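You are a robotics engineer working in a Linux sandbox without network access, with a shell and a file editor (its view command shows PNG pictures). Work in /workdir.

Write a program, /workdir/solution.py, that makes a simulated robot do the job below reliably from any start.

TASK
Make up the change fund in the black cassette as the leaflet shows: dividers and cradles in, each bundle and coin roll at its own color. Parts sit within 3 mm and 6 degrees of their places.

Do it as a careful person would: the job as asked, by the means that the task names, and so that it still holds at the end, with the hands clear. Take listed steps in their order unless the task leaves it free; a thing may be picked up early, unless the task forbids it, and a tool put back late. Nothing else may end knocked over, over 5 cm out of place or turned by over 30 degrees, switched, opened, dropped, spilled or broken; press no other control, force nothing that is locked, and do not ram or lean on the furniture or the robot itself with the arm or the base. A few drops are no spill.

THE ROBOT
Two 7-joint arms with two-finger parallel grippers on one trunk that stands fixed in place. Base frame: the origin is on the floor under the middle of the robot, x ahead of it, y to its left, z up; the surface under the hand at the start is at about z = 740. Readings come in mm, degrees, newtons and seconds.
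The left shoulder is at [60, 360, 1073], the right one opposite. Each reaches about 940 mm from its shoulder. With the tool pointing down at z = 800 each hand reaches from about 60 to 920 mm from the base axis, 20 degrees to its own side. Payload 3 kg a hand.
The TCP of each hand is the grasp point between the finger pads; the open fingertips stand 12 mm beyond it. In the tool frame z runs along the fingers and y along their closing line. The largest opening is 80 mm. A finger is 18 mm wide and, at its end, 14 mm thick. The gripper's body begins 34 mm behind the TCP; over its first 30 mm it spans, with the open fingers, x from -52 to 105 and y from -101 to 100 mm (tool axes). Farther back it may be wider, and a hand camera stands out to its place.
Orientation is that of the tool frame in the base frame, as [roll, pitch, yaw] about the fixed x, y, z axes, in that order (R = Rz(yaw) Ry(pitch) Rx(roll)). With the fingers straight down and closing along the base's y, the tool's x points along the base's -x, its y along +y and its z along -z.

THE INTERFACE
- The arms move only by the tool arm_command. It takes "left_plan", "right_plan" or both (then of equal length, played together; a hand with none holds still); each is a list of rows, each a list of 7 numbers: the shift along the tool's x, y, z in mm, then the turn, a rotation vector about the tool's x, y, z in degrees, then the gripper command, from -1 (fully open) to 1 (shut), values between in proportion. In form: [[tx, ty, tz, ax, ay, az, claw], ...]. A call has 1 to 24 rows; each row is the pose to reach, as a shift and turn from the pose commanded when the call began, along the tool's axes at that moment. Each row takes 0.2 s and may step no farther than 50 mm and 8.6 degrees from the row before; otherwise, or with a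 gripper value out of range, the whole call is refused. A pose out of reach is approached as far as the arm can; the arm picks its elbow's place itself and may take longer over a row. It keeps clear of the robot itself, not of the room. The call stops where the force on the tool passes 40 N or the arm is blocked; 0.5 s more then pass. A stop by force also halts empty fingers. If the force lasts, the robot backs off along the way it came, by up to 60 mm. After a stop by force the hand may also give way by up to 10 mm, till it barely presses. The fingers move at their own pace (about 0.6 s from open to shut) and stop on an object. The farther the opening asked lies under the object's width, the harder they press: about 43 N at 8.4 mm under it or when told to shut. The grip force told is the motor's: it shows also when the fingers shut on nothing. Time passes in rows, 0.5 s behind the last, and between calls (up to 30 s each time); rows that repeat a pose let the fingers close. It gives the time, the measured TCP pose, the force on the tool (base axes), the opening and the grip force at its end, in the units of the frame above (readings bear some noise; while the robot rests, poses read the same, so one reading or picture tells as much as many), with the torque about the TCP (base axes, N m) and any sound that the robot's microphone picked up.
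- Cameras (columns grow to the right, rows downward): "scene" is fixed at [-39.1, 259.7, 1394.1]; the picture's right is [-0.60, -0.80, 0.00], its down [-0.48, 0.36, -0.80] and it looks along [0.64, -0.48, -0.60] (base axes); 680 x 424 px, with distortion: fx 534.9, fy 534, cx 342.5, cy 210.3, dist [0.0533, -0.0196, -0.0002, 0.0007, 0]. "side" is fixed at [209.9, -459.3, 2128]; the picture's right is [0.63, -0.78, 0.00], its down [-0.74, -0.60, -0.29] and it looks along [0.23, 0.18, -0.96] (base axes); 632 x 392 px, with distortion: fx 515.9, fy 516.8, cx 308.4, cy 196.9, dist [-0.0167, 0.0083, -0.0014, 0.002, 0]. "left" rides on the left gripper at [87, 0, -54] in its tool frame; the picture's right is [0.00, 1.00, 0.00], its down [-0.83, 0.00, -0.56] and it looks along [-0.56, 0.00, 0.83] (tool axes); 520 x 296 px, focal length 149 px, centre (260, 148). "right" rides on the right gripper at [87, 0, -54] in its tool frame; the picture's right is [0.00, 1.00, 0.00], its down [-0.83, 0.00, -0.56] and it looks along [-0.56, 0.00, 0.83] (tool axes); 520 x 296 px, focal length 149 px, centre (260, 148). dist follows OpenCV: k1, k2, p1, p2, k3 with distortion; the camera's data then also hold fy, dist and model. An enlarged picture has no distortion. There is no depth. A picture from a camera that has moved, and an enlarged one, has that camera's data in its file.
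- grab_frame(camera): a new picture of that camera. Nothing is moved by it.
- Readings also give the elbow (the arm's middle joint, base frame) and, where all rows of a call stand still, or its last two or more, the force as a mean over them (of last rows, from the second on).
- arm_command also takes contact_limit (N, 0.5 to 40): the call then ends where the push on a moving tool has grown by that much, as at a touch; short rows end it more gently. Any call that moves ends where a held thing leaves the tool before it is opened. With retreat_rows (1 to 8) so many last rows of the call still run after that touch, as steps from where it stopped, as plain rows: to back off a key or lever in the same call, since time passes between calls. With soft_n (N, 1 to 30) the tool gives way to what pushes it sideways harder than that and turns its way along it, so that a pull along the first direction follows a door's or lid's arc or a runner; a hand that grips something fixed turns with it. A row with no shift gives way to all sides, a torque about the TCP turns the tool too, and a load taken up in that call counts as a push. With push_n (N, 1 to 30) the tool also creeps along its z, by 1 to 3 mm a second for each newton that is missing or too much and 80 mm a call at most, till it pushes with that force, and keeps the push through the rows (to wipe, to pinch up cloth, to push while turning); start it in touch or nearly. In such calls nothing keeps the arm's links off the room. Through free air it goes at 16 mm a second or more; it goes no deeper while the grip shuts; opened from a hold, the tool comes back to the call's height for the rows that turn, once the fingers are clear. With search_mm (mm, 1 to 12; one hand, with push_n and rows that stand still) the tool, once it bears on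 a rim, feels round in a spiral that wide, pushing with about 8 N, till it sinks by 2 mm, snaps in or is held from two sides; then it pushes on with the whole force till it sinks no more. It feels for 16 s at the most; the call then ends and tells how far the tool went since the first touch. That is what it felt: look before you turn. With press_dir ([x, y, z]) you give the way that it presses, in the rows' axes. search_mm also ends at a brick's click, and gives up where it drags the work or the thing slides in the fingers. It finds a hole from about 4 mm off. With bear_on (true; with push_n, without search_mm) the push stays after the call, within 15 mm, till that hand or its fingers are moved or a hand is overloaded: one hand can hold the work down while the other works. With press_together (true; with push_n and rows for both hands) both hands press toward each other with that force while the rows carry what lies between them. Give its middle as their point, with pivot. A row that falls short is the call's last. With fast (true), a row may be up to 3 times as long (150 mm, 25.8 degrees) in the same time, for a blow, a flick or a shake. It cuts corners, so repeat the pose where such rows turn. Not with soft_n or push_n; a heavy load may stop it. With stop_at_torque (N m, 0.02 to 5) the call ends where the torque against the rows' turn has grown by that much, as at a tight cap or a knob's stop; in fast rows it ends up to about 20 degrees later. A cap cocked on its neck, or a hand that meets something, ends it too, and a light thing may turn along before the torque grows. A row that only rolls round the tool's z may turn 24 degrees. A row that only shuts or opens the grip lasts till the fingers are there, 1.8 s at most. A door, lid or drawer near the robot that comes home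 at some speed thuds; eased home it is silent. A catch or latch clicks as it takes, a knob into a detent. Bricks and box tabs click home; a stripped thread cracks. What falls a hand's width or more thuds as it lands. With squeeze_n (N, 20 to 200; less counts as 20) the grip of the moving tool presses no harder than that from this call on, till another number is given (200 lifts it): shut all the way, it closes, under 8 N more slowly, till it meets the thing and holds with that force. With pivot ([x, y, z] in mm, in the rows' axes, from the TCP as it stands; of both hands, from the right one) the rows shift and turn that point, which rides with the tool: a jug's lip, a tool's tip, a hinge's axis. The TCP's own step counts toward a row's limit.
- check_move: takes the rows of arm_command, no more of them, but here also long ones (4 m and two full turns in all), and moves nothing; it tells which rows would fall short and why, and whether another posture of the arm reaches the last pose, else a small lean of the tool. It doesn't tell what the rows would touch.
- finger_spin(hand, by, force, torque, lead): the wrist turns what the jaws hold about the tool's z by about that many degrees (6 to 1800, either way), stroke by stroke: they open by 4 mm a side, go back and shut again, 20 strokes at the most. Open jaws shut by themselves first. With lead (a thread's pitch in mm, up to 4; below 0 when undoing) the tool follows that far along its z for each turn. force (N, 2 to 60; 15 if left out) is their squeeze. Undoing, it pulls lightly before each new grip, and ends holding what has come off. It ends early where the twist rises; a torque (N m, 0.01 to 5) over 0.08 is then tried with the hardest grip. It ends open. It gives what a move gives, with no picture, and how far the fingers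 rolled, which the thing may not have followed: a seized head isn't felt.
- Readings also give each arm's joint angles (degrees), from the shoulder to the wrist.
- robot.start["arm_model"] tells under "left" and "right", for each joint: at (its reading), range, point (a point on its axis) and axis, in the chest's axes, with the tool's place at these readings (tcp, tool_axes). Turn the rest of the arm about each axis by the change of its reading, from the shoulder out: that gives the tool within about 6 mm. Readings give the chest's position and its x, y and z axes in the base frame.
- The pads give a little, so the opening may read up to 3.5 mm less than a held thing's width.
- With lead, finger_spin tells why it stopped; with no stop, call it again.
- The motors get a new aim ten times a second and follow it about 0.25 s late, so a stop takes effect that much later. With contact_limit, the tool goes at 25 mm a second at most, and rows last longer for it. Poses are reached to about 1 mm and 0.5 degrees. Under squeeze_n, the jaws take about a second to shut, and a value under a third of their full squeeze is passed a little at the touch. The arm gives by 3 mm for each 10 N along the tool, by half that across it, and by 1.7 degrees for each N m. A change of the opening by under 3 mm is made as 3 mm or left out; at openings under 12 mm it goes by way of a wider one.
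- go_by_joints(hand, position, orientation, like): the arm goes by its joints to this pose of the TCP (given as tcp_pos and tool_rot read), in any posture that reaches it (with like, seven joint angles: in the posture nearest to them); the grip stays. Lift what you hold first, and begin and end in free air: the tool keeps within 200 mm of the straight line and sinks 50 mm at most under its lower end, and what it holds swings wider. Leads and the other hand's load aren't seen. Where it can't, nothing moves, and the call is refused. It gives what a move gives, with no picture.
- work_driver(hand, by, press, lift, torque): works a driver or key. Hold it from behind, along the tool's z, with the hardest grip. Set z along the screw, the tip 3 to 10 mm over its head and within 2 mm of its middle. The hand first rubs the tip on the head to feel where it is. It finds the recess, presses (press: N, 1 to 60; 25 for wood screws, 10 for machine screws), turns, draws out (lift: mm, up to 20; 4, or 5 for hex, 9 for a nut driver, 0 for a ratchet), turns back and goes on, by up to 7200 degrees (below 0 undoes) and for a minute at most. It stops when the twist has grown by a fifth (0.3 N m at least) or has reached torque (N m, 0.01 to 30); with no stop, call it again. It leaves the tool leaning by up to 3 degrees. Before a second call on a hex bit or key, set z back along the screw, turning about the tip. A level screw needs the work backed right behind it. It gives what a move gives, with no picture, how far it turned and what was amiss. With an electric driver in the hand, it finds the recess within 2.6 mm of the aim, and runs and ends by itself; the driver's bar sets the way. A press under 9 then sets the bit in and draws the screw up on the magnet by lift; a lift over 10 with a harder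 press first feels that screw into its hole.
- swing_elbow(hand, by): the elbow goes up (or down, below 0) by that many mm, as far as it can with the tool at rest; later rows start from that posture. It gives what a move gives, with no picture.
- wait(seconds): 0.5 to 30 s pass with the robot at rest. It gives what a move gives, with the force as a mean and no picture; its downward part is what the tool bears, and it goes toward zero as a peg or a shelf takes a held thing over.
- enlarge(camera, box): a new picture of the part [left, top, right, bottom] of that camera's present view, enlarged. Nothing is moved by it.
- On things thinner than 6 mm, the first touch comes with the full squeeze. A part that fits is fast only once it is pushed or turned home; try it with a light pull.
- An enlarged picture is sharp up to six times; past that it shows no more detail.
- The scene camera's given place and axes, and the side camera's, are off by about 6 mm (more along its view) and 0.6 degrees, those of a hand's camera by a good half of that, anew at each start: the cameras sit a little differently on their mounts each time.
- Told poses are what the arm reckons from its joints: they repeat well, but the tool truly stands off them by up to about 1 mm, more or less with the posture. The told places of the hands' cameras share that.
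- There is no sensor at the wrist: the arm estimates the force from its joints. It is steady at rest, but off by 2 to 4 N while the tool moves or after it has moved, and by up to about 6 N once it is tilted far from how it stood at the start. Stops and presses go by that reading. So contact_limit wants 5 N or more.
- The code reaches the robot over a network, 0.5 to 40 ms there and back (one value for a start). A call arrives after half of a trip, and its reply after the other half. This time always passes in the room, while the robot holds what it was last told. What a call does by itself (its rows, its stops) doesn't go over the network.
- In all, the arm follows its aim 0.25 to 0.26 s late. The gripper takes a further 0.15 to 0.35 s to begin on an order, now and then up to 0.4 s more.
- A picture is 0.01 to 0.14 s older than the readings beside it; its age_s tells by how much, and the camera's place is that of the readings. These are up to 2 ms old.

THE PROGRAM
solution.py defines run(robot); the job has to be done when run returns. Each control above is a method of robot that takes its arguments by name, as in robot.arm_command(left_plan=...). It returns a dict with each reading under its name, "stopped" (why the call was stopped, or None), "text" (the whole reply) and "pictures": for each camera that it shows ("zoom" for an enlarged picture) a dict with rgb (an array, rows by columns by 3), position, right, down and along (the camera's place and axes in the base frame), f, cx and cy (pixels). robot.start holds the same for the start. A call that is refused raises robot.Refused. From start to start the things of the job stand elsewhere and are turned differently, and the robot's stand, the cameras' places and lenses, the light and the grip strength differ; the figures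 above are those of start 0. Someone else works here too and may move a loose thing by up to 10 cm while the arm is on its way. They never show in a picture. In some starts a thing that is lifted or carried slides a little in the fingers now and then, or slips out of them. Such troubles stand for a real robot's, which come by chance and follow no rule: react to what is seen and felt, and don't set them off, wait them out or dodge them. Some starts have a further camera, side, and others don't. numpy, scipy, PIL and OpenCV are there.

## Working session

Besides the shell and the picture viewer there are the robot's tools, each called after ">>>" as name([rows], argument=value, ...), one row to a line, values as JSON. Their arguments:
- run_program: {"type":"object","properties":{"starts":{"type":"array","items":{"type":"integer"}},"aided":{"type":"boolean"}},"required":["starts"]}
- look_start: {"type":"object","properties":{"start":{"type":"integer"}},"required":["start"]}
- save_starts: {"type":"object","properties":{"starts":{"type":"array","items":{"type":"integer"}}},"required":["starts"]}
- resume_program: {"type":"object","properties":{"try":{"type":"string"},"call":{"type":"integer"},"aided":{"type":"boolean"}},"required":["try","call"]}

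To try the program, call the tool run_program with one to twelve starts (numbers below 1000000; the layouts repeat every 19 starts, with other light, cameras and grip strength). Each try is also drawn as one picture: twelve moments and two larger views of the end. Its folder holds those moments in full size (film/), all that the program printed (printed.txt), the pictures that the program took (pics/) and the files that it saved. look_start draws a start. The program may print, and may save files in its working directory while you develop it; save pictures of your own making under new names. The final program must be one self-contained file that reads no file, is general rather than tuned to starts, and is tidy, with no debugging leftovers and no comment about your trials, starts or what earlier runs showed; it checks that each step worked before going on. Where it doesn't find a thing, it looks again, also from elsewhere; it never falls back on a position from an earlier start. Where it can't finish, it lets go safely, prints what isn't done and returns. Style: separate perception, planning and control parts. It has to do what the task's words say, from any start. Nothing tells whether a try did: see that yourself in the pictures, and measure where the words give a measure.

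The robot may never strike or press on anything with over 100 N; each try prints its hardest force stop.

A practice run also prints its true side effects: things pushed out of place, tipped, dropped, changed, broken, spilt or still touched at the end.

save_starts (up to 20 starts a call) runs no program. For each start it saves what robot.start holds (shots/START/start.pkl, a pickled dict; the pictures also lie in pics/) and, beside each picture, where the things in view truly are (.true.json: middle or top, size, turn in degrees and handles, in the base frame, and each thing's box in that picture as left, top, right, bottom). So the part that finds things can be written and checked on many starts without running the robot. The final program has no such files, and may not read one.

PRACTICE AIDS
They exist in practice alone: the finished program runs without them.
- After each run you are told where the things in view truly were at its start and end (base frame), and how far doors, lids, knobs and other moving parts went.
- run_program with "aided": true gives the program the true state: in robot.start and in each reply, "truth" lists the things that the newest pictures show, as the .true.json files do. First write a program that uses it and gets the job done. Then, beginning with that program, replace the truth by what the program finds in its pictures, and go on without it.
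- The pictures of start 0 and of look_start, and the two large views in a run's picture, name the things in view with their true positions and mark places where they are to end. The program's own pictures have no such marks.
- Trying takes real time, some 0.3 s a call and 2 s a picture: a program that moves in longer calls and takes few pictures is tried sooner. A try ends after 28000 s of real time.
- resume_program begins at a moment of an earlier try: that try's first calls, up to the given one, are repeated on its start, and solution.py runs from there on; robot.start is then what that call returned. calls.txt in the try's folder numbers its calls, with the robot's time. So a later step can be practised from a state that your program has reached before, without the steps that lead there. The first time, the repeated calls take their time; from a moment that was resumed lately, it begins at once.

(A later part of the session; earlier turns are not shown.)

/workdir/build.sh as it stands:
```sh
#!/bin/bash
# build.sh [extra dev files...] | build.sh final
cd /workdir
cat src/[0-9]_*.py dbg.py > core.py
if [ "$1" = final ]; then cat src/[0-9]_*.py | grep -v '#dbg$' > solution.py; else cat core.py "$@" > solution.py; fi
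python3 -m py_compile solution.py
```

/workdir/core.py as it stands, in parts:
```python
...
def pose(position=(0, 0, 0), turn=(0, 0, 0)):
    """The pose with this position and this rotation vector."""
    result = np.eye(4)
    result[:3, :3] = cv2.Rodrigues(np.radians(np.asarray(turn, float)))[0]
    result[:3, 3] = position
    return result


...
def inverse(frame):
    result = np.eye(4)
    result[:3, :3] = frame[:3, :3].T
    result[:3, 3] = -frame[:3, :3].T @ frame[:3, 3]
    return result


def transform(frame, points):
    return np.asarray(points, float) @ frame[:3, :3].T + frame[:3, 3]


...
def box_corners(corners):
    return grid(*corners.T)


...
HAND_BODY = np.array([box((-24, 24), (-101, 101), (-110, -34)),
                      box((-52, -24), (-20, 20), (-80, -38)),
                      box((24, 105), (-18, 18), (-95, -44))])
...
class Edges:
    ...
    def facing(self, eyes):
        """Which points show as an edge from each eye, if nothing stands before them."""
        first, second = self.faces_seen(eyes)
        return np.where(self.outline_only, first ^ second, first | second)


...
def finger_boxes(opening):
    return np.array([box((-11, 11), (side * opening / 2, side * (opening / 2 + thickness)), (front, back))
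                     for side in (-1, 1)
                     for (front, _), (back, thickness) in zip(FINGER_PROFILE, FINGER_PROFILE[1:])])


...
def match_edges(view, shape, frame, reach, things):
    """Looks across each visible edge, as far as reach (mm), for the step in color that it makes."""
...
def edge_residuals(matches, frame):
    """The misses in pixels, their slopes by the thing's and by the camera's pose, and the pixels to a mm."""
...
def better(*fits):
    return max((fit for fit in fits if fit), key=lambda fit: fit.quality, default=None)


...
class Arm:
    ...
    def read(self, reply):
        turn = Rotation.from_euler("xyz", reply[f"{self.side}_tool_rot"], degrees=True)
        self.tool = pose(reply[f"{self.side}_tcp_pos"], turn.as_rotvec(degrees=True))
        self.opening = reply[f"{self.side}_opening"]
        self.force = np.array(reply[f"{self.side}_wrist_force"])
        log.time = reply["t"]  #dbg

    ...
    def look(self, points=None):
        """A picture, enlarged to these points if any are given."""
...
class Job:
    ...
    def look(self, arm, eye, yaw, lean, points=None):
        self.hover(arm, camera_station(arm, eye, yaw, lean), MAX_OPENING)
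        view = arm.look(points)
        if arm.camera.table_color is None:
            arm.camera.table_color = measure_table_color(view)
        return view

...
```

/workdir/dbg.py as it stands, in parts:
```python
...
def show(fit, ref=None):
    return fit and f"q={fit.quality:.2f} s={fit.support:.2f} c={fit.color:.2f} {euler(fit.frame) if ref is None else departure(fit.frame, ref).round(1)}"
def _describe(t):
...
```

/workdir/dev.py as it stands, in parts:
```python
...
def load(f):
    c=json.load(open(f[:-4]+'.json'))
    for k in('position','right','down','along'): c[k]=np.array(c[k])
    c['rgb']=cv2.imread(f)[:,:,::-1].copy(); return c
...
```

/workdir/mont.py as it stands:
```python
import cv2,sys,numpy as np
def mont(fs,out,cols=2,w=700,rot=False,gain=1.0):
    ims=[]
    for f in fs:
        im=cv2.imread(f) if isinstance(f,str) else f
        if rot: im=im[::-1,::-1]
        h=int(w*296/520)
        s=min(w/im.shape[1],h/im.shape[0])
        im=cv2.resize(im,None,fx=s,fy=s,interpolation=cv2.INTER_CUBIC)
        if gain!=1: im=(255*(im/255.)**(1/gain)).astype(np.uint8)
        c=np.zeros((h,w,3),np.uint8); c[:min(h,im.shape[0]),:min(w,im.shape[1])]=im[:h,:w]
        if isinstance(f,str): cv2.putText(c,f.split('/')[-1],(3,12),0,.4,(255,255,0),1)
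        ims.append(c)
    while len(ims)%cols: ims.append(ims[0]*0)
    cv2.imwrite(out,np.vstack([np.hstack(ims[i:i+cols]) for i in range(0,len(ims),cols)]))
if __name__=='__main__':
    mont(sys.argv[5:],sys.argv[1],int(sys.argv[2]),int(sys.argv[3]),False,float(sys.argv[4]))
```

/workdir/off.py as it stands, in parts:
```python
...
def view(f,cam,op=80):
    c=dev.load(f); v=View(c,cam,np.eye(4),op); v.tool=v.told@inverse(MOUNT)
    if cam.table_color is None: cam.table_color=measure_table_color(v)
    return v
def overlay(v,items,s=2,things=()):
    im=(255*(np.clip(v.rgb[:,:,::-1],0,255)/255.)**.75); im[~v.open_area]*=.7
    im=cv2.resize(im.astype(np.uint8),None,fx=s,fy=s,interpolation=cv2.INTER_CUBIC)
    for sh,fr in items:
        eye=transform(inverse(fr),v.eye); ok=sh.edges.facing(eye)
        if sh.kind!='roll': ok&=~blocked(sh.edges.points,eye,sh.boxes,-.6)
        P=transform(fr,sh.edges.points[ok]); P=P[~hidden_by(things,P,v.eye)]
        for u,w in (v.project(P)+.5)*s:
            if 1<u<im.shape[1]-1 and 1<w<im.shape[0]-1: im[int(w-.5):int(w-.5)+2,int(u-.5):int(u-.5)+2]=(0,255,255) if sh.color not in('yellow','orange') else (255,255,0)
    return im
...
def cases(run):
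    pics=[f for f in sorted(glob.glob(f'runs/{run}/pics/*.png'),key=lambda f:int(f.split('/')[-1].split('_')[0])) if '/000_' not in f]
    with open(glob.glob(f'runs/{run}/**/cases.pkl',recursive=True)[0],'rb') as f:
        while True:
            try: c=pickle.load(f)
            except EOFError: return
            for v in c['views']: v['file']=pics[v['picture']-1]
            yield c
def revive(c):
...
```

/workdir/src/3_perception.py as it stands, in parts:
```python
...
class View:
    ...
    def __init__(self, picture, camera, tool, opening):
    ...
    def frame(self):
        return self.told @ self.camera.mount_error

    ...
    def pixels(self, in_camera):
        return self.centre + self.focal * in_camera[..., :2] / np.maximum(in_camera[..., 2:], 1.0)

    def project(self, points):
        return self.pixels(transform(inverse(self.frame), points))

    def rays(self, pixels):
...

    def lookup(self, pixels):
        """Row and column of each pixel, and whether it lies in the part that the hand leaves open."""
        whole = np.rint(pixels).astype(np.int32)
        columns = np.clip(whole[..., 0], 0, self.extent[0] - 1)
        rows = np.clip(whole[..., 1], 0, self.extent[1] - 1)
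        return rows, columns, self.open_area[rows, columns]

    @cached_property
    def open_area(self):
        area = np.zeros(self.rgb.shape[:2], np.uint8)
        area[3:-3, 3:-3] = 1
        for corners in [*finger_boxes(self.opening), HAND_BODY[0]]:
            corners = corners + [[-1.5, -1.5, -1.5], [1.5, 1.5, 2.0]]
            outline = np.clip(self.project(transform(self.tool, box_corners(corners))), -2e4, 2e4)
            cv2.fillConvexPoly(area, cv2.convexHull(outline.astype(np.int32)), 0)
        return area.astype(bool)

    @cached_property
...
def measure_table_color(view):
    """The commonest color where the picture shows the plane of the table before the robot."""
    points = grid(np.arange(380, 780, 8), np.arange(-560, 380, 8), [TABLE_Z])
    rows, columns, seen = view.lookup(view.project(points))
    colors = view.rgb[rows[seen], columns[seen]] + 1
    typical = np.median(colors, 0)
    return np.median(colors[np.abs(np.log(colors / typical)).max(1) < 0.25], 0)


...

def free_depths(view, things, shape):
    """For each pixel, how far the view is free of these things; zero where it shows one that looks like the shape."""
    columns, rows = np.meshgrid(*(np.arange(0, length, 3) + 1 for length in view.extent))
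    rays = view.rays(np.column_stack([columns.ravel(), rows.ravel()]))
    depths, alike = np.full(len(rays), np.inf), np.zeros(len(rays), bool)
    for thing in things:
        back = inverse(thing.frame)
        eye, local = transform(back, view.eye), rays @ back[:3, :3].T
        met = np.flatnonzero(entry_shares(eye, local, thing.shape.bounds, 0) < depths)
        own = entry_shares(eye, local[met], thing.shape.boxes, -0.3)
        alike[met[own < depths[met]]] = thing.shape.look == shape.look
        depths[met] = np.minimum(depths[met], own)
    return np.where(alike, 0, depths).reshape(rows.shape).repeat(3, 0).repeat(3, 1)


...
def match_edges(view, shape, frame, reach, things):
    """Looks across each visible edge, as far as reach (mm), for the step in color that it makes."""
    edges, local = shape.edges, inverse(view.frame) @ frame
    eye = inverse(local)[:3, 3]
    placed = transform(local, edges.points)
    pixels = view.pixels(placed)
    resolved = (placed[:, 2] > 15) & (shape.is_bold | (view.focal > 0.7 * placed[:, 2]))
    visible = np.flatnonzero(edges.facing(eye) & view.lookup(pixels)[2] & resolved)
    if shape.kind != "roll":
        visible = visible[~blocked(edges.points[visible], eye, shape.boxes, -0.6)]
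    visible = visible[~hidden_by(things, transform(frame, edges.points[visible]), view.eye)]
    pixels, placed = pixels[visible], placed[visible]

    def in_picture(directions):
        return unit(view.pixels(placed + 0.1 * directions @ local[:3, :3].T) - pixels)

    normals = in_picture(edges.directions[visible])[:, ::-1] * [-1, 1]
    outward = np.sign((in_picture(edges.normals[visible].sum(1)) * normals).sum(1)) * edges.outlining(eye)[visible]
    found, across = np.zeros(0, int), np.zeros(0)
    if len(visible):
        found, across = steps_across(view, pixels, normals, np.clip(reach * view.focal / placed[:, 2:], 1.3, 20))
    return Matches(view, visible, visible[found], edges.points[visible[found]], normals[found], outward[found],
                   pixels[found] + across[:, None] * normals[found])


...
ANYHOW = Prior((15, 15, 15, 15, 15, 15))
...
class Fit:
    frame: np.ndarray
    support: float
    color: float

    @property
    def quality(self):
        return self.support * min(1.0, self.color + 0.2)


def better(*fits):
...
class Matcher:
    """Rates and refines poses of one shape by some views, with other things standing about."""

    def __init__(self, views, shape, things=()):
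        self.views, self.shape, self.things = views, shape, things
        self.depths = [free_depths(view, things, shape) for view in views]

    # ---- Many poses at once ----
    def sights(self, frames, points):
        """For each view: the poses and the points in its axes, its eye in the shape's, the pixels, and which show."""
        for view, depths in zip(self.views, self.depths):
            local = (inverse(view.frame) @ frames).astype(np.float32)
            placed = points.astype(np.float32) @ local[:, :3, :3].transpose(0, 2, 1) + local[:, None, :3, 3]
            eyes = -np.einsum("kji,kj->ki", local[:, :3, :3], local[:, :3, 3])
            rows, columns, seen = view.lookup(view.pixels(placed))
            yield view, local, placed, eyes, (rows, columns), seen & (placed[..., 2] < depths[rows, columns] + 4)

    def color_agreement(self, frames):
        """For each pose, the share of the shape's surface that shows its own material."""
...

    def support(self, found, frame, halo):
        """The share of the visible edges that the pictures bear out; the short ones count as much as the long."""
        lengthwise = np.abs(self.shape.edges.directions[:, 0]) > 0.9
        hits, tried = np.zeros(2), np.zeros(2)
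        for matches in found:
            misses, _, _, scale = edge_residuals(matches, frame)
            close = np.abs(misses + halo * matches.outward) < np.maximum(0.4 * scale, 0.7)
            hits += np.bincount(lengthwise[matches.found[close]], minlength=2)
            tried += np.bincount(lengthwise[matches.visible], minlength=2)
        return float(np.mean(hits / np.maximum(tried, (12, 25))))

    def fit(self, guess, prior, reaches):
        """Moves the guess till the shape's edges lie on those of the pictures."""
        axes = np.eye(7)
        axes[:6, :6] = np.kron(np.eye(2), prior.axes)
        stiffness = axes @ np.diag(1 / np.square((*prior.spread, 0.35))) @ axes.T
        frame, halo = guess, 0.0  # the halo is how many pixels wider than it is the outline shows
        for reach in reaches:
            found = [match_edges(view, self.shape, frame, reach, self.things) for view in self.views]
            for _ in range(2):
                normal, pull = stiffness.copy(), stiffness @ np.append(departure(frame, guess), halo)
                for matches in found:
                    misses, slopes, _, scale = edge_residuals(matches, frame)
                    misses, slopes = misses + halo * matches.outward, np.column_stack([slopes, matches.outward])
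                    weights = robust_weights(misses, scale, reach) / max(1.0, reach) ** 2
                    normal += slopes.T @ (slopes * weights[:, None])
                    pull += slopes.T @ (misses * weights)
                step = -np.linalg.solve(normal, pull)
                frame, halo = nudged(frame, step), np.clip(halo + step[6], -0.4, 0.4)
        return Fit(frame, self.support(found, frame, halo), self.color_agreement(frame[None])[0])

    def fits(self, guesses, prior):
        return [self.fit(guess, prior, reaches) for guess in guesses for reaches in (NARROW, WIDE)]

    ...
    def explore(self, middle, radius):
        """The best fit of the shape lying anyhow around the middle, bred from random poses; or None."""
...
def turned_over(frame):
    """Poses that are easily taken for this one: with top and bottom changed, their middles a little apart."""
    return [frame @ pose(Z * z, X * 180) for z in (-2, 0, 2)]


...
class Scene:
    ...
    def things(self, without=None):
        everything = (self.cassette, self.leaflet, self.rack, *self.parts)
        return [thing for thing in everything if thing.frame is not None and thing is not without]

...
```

View /workdir/v/a.png

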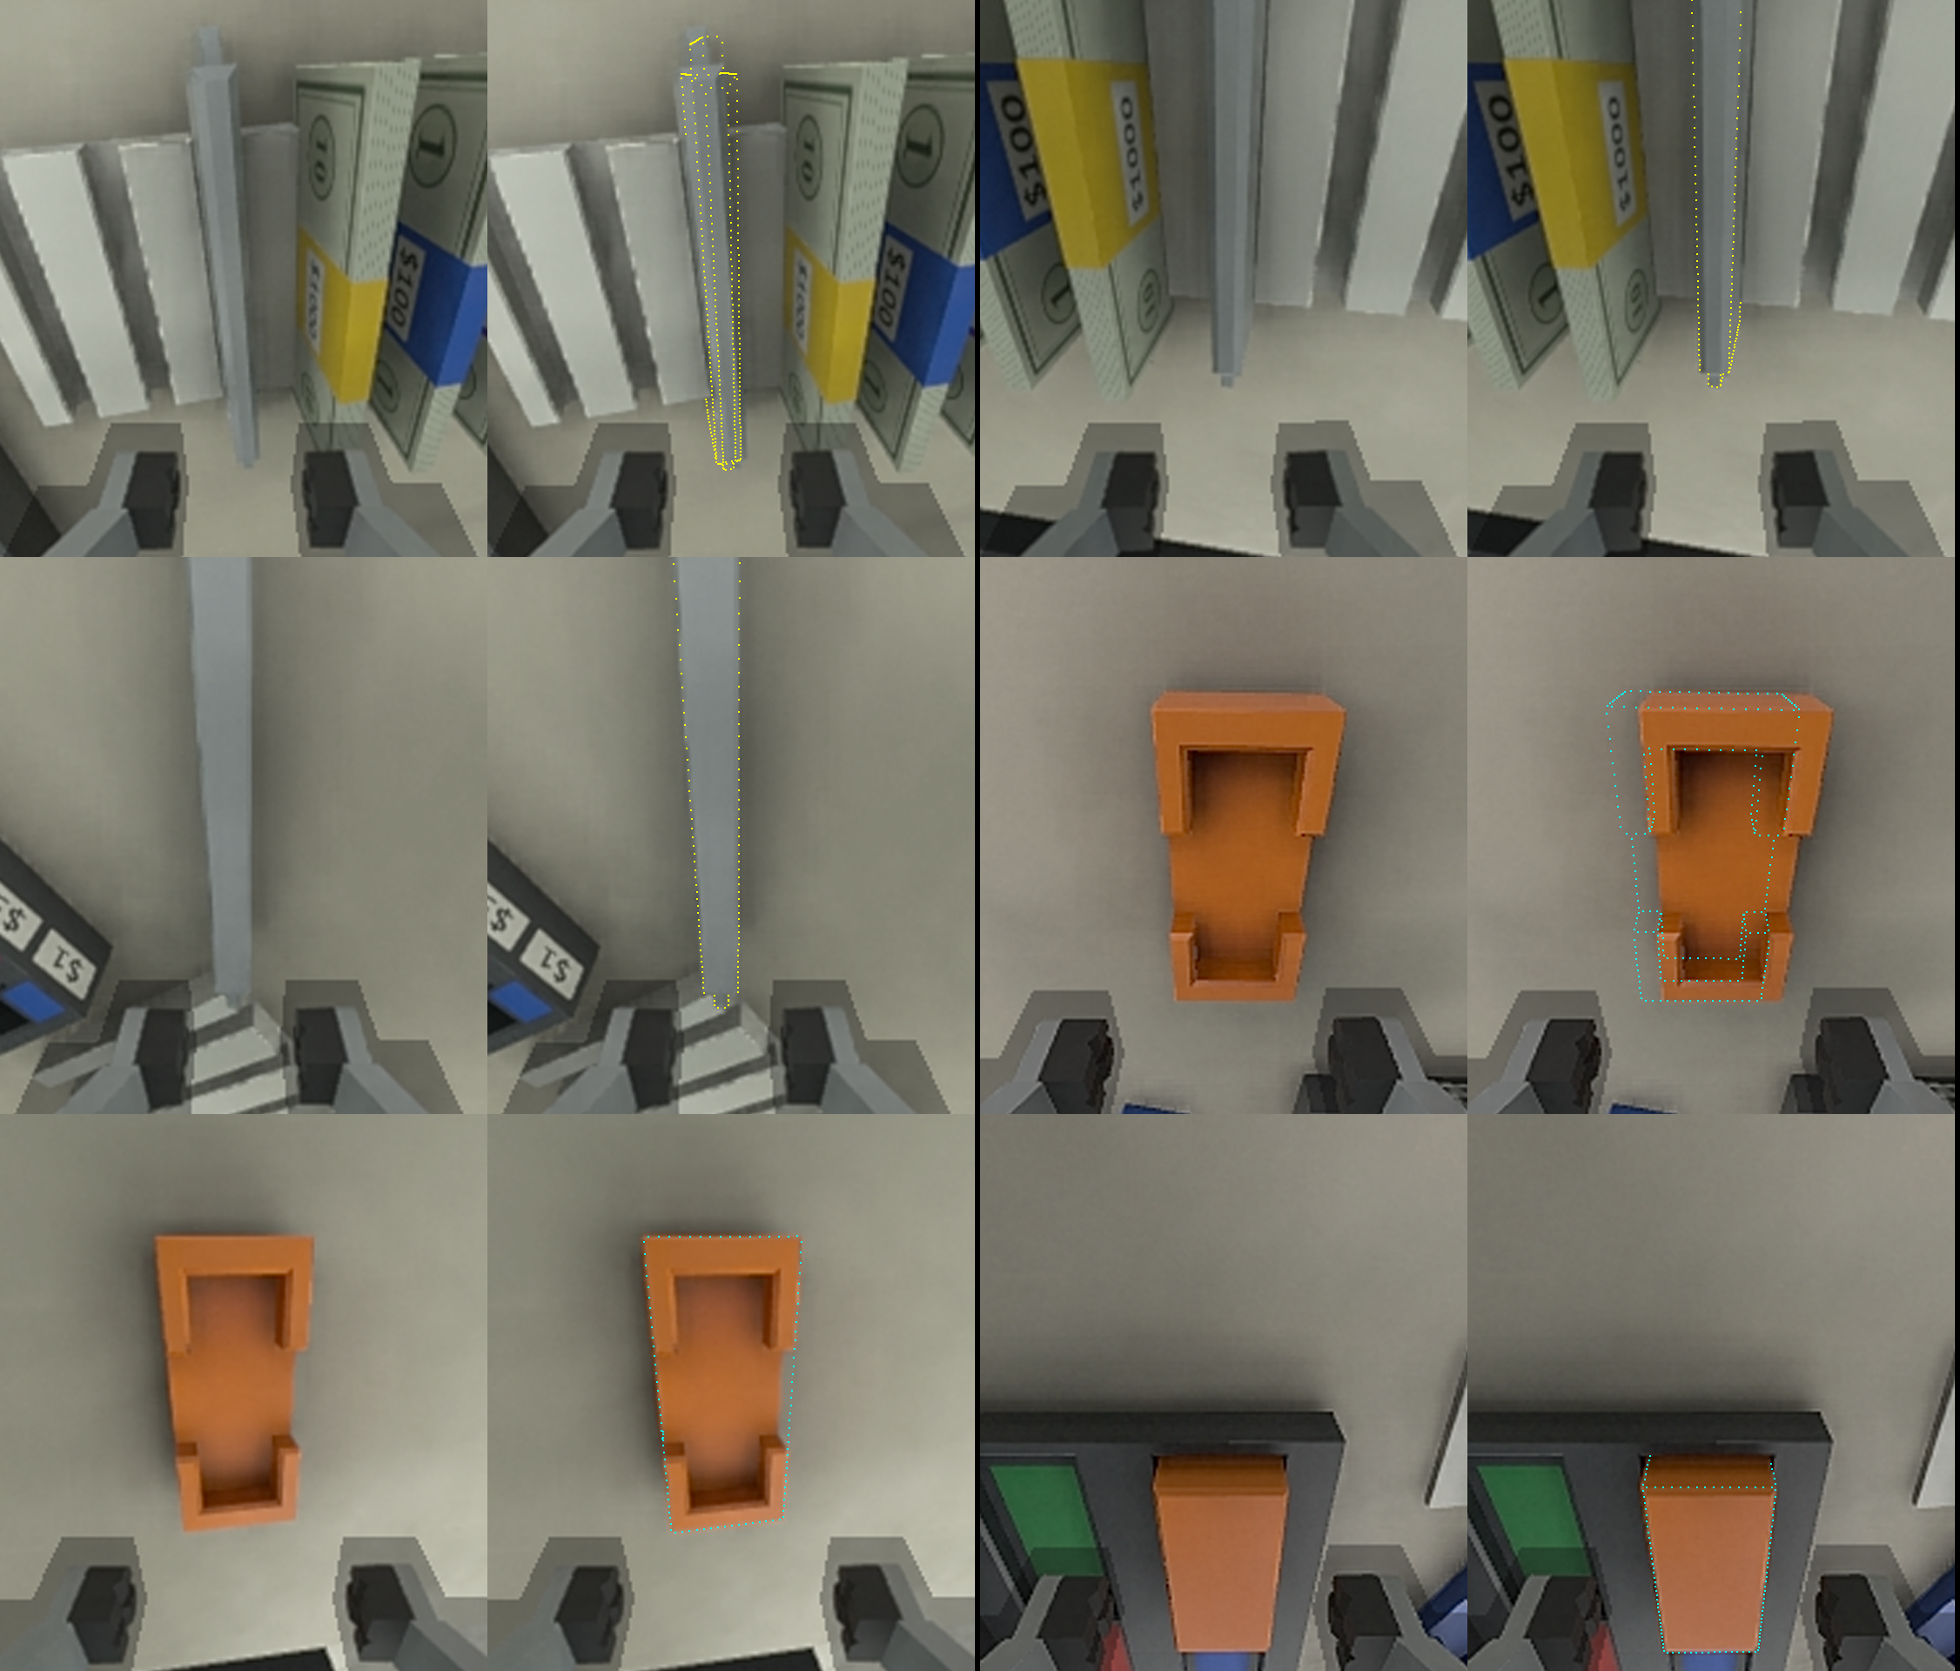

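```bash
cd /workdir; grep -h "passed its limit" runs/013_start*/log.txt | head -2; python3 - <<'E'
import json
d=json.load(open('shots/0/pics/000_scene.true.json')) if __import__('os').path.exists('shots/0/pics/000_scene.true.json') else None
print(str(d)[:900])
E
ls shots/0 shots/0/pics; cat dev.py | head -30
```

```text
 698.4     stop: stopped in row 1 (left hand): the force on the tool passed its limit at 46 N (the readings are from after the stop); the commanded pose is now the mea miss [ -6.39  -5.1  -23.35   1.1   -1.03  -0.09] F [0.8 1.4 3.5] op 39.4
 111.3     stop: stopped in row 1 (left hand): the force on the tool passed its limit at 72 N (the readings are from after the stop); the commanded pose is now the mea miss [ -0.5   -2.84 -18.38  -1.59   1.1   -2.78] F [-2.6 -0.4  2.9] op 11.3
{'time_s': 0.0, 'things': [{'name': 'bill divider', 'centre': [545.0, -38.0, 767.0], 'size': [176.0, 12.0, 44.0], 'yaw': -1.0, 'tilt': 0, 'foot_top_z': [745.0, 789.0], 'box': [246, 247, 304, 326]}, {'name': 'bill divider', 'centre': [546.0, 0.0, 767.0], 'size': [176.0, 12.0, 44.0], 'yaw': -1.0, 'tilt': 0, 'foot_top_z': [745.0, 789.0], 'box': [227, 256, 284, 336]}, {'name': 'bill divider', 'centre': [547.0, 38.0, 767.0], 'size': [176.0, 12.0, 44.0], 'yaw': -1.0, 'tilt': 0, 'foot_top_z': [745.0, 789.0], 'box': [205, 264, 262, 349]}, {'name': 'one dollar bundle', 'centre': [548.0, 114.0, 778.0], 'size': [156.0, 11.0, 66.0], 'yaw': -1.0, 'tilt': 0, 'foot_top_z': [745.0, 811.0], 'box': [158, 274, 214, 371]}, {'name': 'five dollar bundle', 'centre': [549.0, 190.0, 778.0], 'size': [156.0, 11.0, 66.0], 'yaw': -1.0, 'tilt': 0, 'foot_top_z': [745.0, 811.0], 'box': [107, 294, 163, 398]}, {'name': '
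shots/0:
pics
start.pkl

shots/0/pics:
000_left.json
000_left.png
000_left.true.json
000_right.json
000_right.png
000_right.true.json
000_scene.json
000_scene.png
000_scene.true.json
000_side.json
000_side.png
000_side.true.json
import cv2,json,numpy as np,glob
def load(f):
    c=json.load(open(f[:-4]+'.json'))
    for k in('position','right','down','along'): c[k]=np.array(c[k])
    c['rgb']=cv2.imread(f)[:,:,::-1].copy(); return c
def ortho(c,O,ex,ey,xr,yr,s,grid=10,gain=1.3):
    xs=np.arange(xr[0],xr[1],1/s); ys=np.arange(yr[0],yr[1],1/s)
    X,Y=np.meshgrid(xs,ys)
    P=np.array(O,float)+X[...,None]*np.array(ex,float)+Y[...,None]*np.array(ey,float)-c['position']
    z=P@c['along']; u=c['cx']+c['f']*(P@c['right'])/z; v=c['cy']+c['f']*(P@c['down'])/z
    im=cv2.remap(c['rgb'][:,:,::-1].copy(),(u-.5).astype('f'),(v-.5).astype('f'),cv2.INTER_CUBIC)
    im=(255*(im/255.)**(1/gain)).astype(np.uint8)
    if grid:
        for x in np.arange(np.ceil(xr[0]/grid)*grid,xr[1],grid):
            i=int((x-xr[0])*s); im[::4,i]=(0,255,255); cv2.putText(im,'%d'%x,(i+1,10),0,.33,(0,255,255),1)
        for y in np.arange(np.ceil(yr[0]/grid)*grid,yr[1],grid):
            i=int((y-yr[0])*s); im[i,::4]=(0,255,255); cv2.putText(im,'%d'%y,(0,i+10),0,.33,(0,255,255),1)
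    return im
```

```bash
cd /workdir; cp -r src src_v2; python3 - <<'E'
import re
p='src/3_perception.py'; s=open(p).read()
def rep(a,b,n=1):
    global s
    assert s.count(a)>=1,a
    assert n==0 or s.count(a)==n,(s.count(a),a)
    s=s.replace(a,b)
rep('''    def project(self, points):
        return self.pixels(transform(inverse(self.frame), points))
''','''    def placed(self, points):
        return transform(inverse(self.frame), points)
''')
rep('''    def lookup(self, pixels):
        """Row and column of each pixel, and whether it lies in the part that the hand leaves open."""
        whole = np.rint(pixels).astype(np.int32)
        columns = np.clip(whole[..., 0], 0, self.extent[0] - 1)
        rows = np.clip(whole[..., 1], 0, self.extent[1] - 1)
        return rows, columns, self.open_area[rows, columns]

    @cached_property
    def open_area(self):
        area = np.zeros(self.rgb.shape[:2], np.uint8)
        area[3:-3, 3:-3] = 1
        for corners in [*finger_boxes(self.opening), HAND_BODY[0]]:
            corners = corners + [[-1.5, -1.5, -1.5], [1.5, 1.5, 2.0]]
            outline = np.clip(self.project(transform(self.tool, box_corners(corners))), -2e4, 2e4)
            cv2.fillConvexPoly(area, cv2.convexHull(outline.astype(np.int32)), 0)
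        return area.astype(bool)
''','''    def lookup(self, in_camera):
        """Row and column of each point, and whether the picture shows it unless another thing hides it."""
        whole, depth = np.rint(self.pixels(in_camera)).astype(np.int32), in_camera[..., 2]
        columns = np.clip(whole[..., 0], 0, self.extent[0] - 1)
        rows = np.clip(whole[..., 1], 0, self.extent[1] - 1)
        return rows, columns, (depth > 15) & (depth < self.open_depths[rows, columns])

    @cached_property
    def open_depths(self):
        """For each pixel, how far the view is free of the hand itself."""
        depths = np.zeros(self.rgb.shape[:2], np.float32)
        depths[3:-3, 3:-3] = np.inf
        for corners in [*finger_boxes(self.opening), HAND_BODY[0]]:
            placed = self.placed(transform(self.tool, box_corners(corners + [[-1.5, -1.5, -1.5], [1.5, 1.5, 2.0]])))
            outline = cv2.convexHull(np.clip(self.pixels(placed), -2e4, 2e4).astype(np.int32))
            covered = cv2.fillConvexPoly(np.zeros(depths.shape, np.uint8), outline, 1) > 0
            depths[covered] = np.minimum(depths[covered], placed[:, 2].min())
        return depths

    @cached_property
    def open_area(self):
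        return np.isinf(self.open_depths)
''')
rep("view.lookup(view.project(points))","view.lookup(view.placed(points))",2)
rep('''def free_depths(view, things, shape):
    """For each pixel, how far the view is free of these things; zero where it shows one that looks like the shape."""''',
'''def free_depths(view, things, shunned):
    """For each pixel, how far the view is free of these things; zero where it shows one with the shunned look."""''')
rep("thing.shape.look == shape.look","thing.shape.look == shunned")
rep('''    resolved = (placed[:, 2] > 15) & (shape.is_bold | (view.focal > 0.7 * placed[:, 2]))
    visible = np.flatnonzero(edges.facing(eye) & view.lookup(pixels)[2] & resolved)''',
'''    resolved = shape.is_bold | (view.focal > 0.7 * placed[:, 2])
    visible = np.flatnonzero(edges.facing(eye) & view.lookup(placed)[2] & resolved)''')
rep("view.lookup(view.pixels(placed))","view.lookup(placed)")
rep('''    frame: np.ndarray
    support: float
    color: float

    @property
    def quality(self):
        return self.support * min(1.0, self.color + 0.2)
''','''    frame: np.ndarray
    support: float    # the share of its edges that the pictures bear out
    evidence: float   # their number, less a little for the others
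    color: float

    @property
    def quality(self):
        return self.support * min(1.0, self.color + 0.2)
''')
rep('''    def __init__(self, views, shape, things=()):
        self.views, self.shape, self.things = views, shape, things
        self.depths = [free_depths(view, things, shape) for view in views]
''','''    def __init__(self, views, shape, things=(), apart=False):
        """With apart, the shape is not looked for in front of things that look like it."""
        self.views, self.shape, self.things = views, shape, things
        self.depths = [free_depths(view, things, shape.look if apart else None) for view in views]
''')
rep('''    def support(self, found, frame, halo):
        """The share of the visible edges that the pictures bear out; the short ones count as much as the long."""''',
'''    def rate(self, found, frame, halo):
        """How well the pictures bear the pose out; the shape's short edges count as much as its long ones."""''')
rep('''        return float(np.mean(hits / np.maximum(tried, (12, 25))))
''','''        support = np.average(hits / np.maximum(tried, (12, 25)), weights=(1, lengthwise.any()))
        return Fit(frame, support, hits.sum() - 0.4 * (tried - hits).sum(), self.color_agreement(frame[None])[0])
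''')
rep("        return Fit(frame, self.support(found, frame, halo), self.color_agreement(frame[None])[0])","        return self.rate(found, frame, halo)")
open(p,'w').write(s)
E
sed -i 's/v.project(P)/v.pixels(v.placed(P))/' off.py
sed -i 's/c={fit.color:.2f}/c={fit.color:.2f} e={fit.evidence:.0f}/' dbg.py
./build.sh; cat > t3.py <<'E'
from off import *
for run,ts in (('013_start0',(142.4,274.4,345.5,545.3,631.5,717.8)),('013_start8',(156.9,202.3)),('013_start3',(131.1,176.8,211.7,481.3))):
  for c in cases(run):
    t=round(c['t'],1)
    if t in ts and c['tag']=='review':
        V,sc,p=revive(c); m=Matcher(V,p.shape,sc.things(without=p),True)
        a=m.explore(c['extra'],170); b=max(m.fits(turned_over(a.frame),ANYHOW),key=lambda f:f.evidence)
        print(run,t,p,'\n  ',show(a),'\n  ',show(b))
E
time python3 t3.py
```

```text
013_start0 142.4 divider 
   q=0.83 s=0.83 c=0.89 e=500 [546.4  38.5 765.8 179.7   0.1 179. ] 
   q=0.82 s=0.82 c=0.87 e=832 [546.4  38.5 767.9  -0.2  -0.  179. ]
013_start0 274.4 divider 
   q=0.85 s=0.85 c=1.00 e=666 [ 428.9 -149.2  762.3 -179.7    0.1   60. ] 
   q=0.74 s=0.74 c=1.00 e=716 [ 428.9 -149.2  764.2    0.2    0.2   60. ]
013_start0 345.5 divider 
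   q=0.86 s=0.86 c=1.00 e=639 [ 426.8 -149.4  762.2  179.7    0.1 -120. ] 
   q=0.73 s=0.73 c=1.00 e=669 [ 426.8 -149.4  763.9   -0.2    0.1 -120. ]
013_start0 545.3 orange cradle 
   q=0.87 s=0.87 c=1.00 e=409 [ 396.5 -406.1  755.3  179.1   -0.2 -178.5] 
   q=0.86 s=0.86 c=1.00 e=696 [ 396.4 -406.1  752.6   -0.8   -0.1 -178.5]
013_start0 631.5 orange cradle 
   q=0.87 s=0.87 c=0.99 e=306 [ 672.2 -323.9  765.3 -179.6    0.2   -0.2] 
   q=0.41 s=0.41 c=1.00 e=129 [ 672.2 -323.8  762.7    0.2    0.2   -0.2]
013_start0 717.8 orange cradle 
   q=0.88 s=0.88 c=1.00 e=747 [ 412.5 -128.6  758.8   -5.    -5.9   15.7] 
   q=0.81 s=0.81 c=1.00 e=373 [ 412.2 -128.4  761.3  175.    -5.8   15.7]
013_start8 156.9 divider 
   q=0.83 s=0.83 c=0.88 e=848 [ 606.3   72.3  767.7    0.1   -0.1 -176.6] 
   q=0.80 s=0.80 c=0.88 e=474 [ 606.3   72.2  765.6 -179.9    0.  -176.6]
013_start8 202.3 divider 
   q=0.82 s=0.82 c=1.00 e=1017 [ 522.  -146.3  762.4   -0.2    0.1  -60.1] 
   q=0.81 s=0.81 c=1.00 e=635 [ 522.1 -146.3  759.8  179.8    0.3  -60.1]
013_start3 131.1 divider 
   q=0.86 s=0.86 c=1.00 e=912 [367.2 -41.8 789.9  -0.2 -19.6 -51.3] 
   q=0.86 s=0.86 c=1.00 e=548 [367.6 -42.3 788.1 179.9 -19.6 -51.3]
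013_start3 176.8 divider 
   q=0.64 s=0.64 c=0.88 e=390 [622.6 -33.2 768.3 161.8  -0.1  -0.1] 
   q=0.57 s=0.57 c=0.87 e=614 [622.3 -30.7 771.3 -12.5  -0.2  -0. ]
013_start3 211.7 divider 
   q=0.74 s=0.74 c=0.84 e=498 [ 622.4  -33.8  772.5 -155.7    0.5 -179.8] 
   q=0.56 s=0.56 c=0.83 e=439 [622.1 -32.9 775.   23.9  -0.  179.9]
013_start3 481.3 divider 
   q=0.79 s=0.79 c=0.86 e=517 [ 453.    13.7  764.8 -179.9    0.1  140.3] 
   q=0.79 s=0.79 c=0.91 e=833 [453.1  13.7 767.2   0.2  -0.1 140.3]
real	0m51.317s
user	0m55.774s
sys	0m0.211s
```

```bash
cd /workdir; cat >> off.py <<'E'
def hits(v,shape,frame,things=(),s=4,crop=True):
    m=match_edges(v,shape,frame,.6,things); mis,_,_,sc=edge_residuals(m,frame)
    ok=set(m.found[np.abs(mis)<np.maximum(.4*sc,.7)]); im=overlay(v,[],s); im0=im.copy()
    P=(v.pixels(v.placed(transform(frame,shape.edges.points[m.visible])))+.5)*s
    for i,(u,w) in zip(m.visible,P): cv2.circle(im,(int(u),int(w)),1,(0,255,0) if i in ok else (0,0,255),-1)
    if crop and len(P):
        a=np.maximum(P.min(0)-30,0).astype(int); b=(P.max(0)+30).astype(int); im=im[a[1]:b[1],a[0]:b[0]]; im0=im0[a[1]:b[1],a[0]:b[0]]
    return im0,im
E
cat > t3.py <<'E'
from off import *
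c=[c for c in cases('013_start0') if round(c['t'],1)==274.4 and c['tag']=='review'][0]
V,sc,p=revive(c); m=Matcher(V,p.shape,sc.things(without=p),True)
a=better(*m.fits([pose((428.9,-149.2,762.3),Z*60)@pose(turn=X*180)],ANYHOW)); b=better(*m.fits(turned_over(a.frame),ANYHOW))
ims=[]
for v in V: ims+=[*hits(v,p.shape,a.frame),hits(v,p.shape,b.frame)[1]]
mont(ims,'v/a.png',3,660)
E
python3 t3.py
```

```text
(no output)
```

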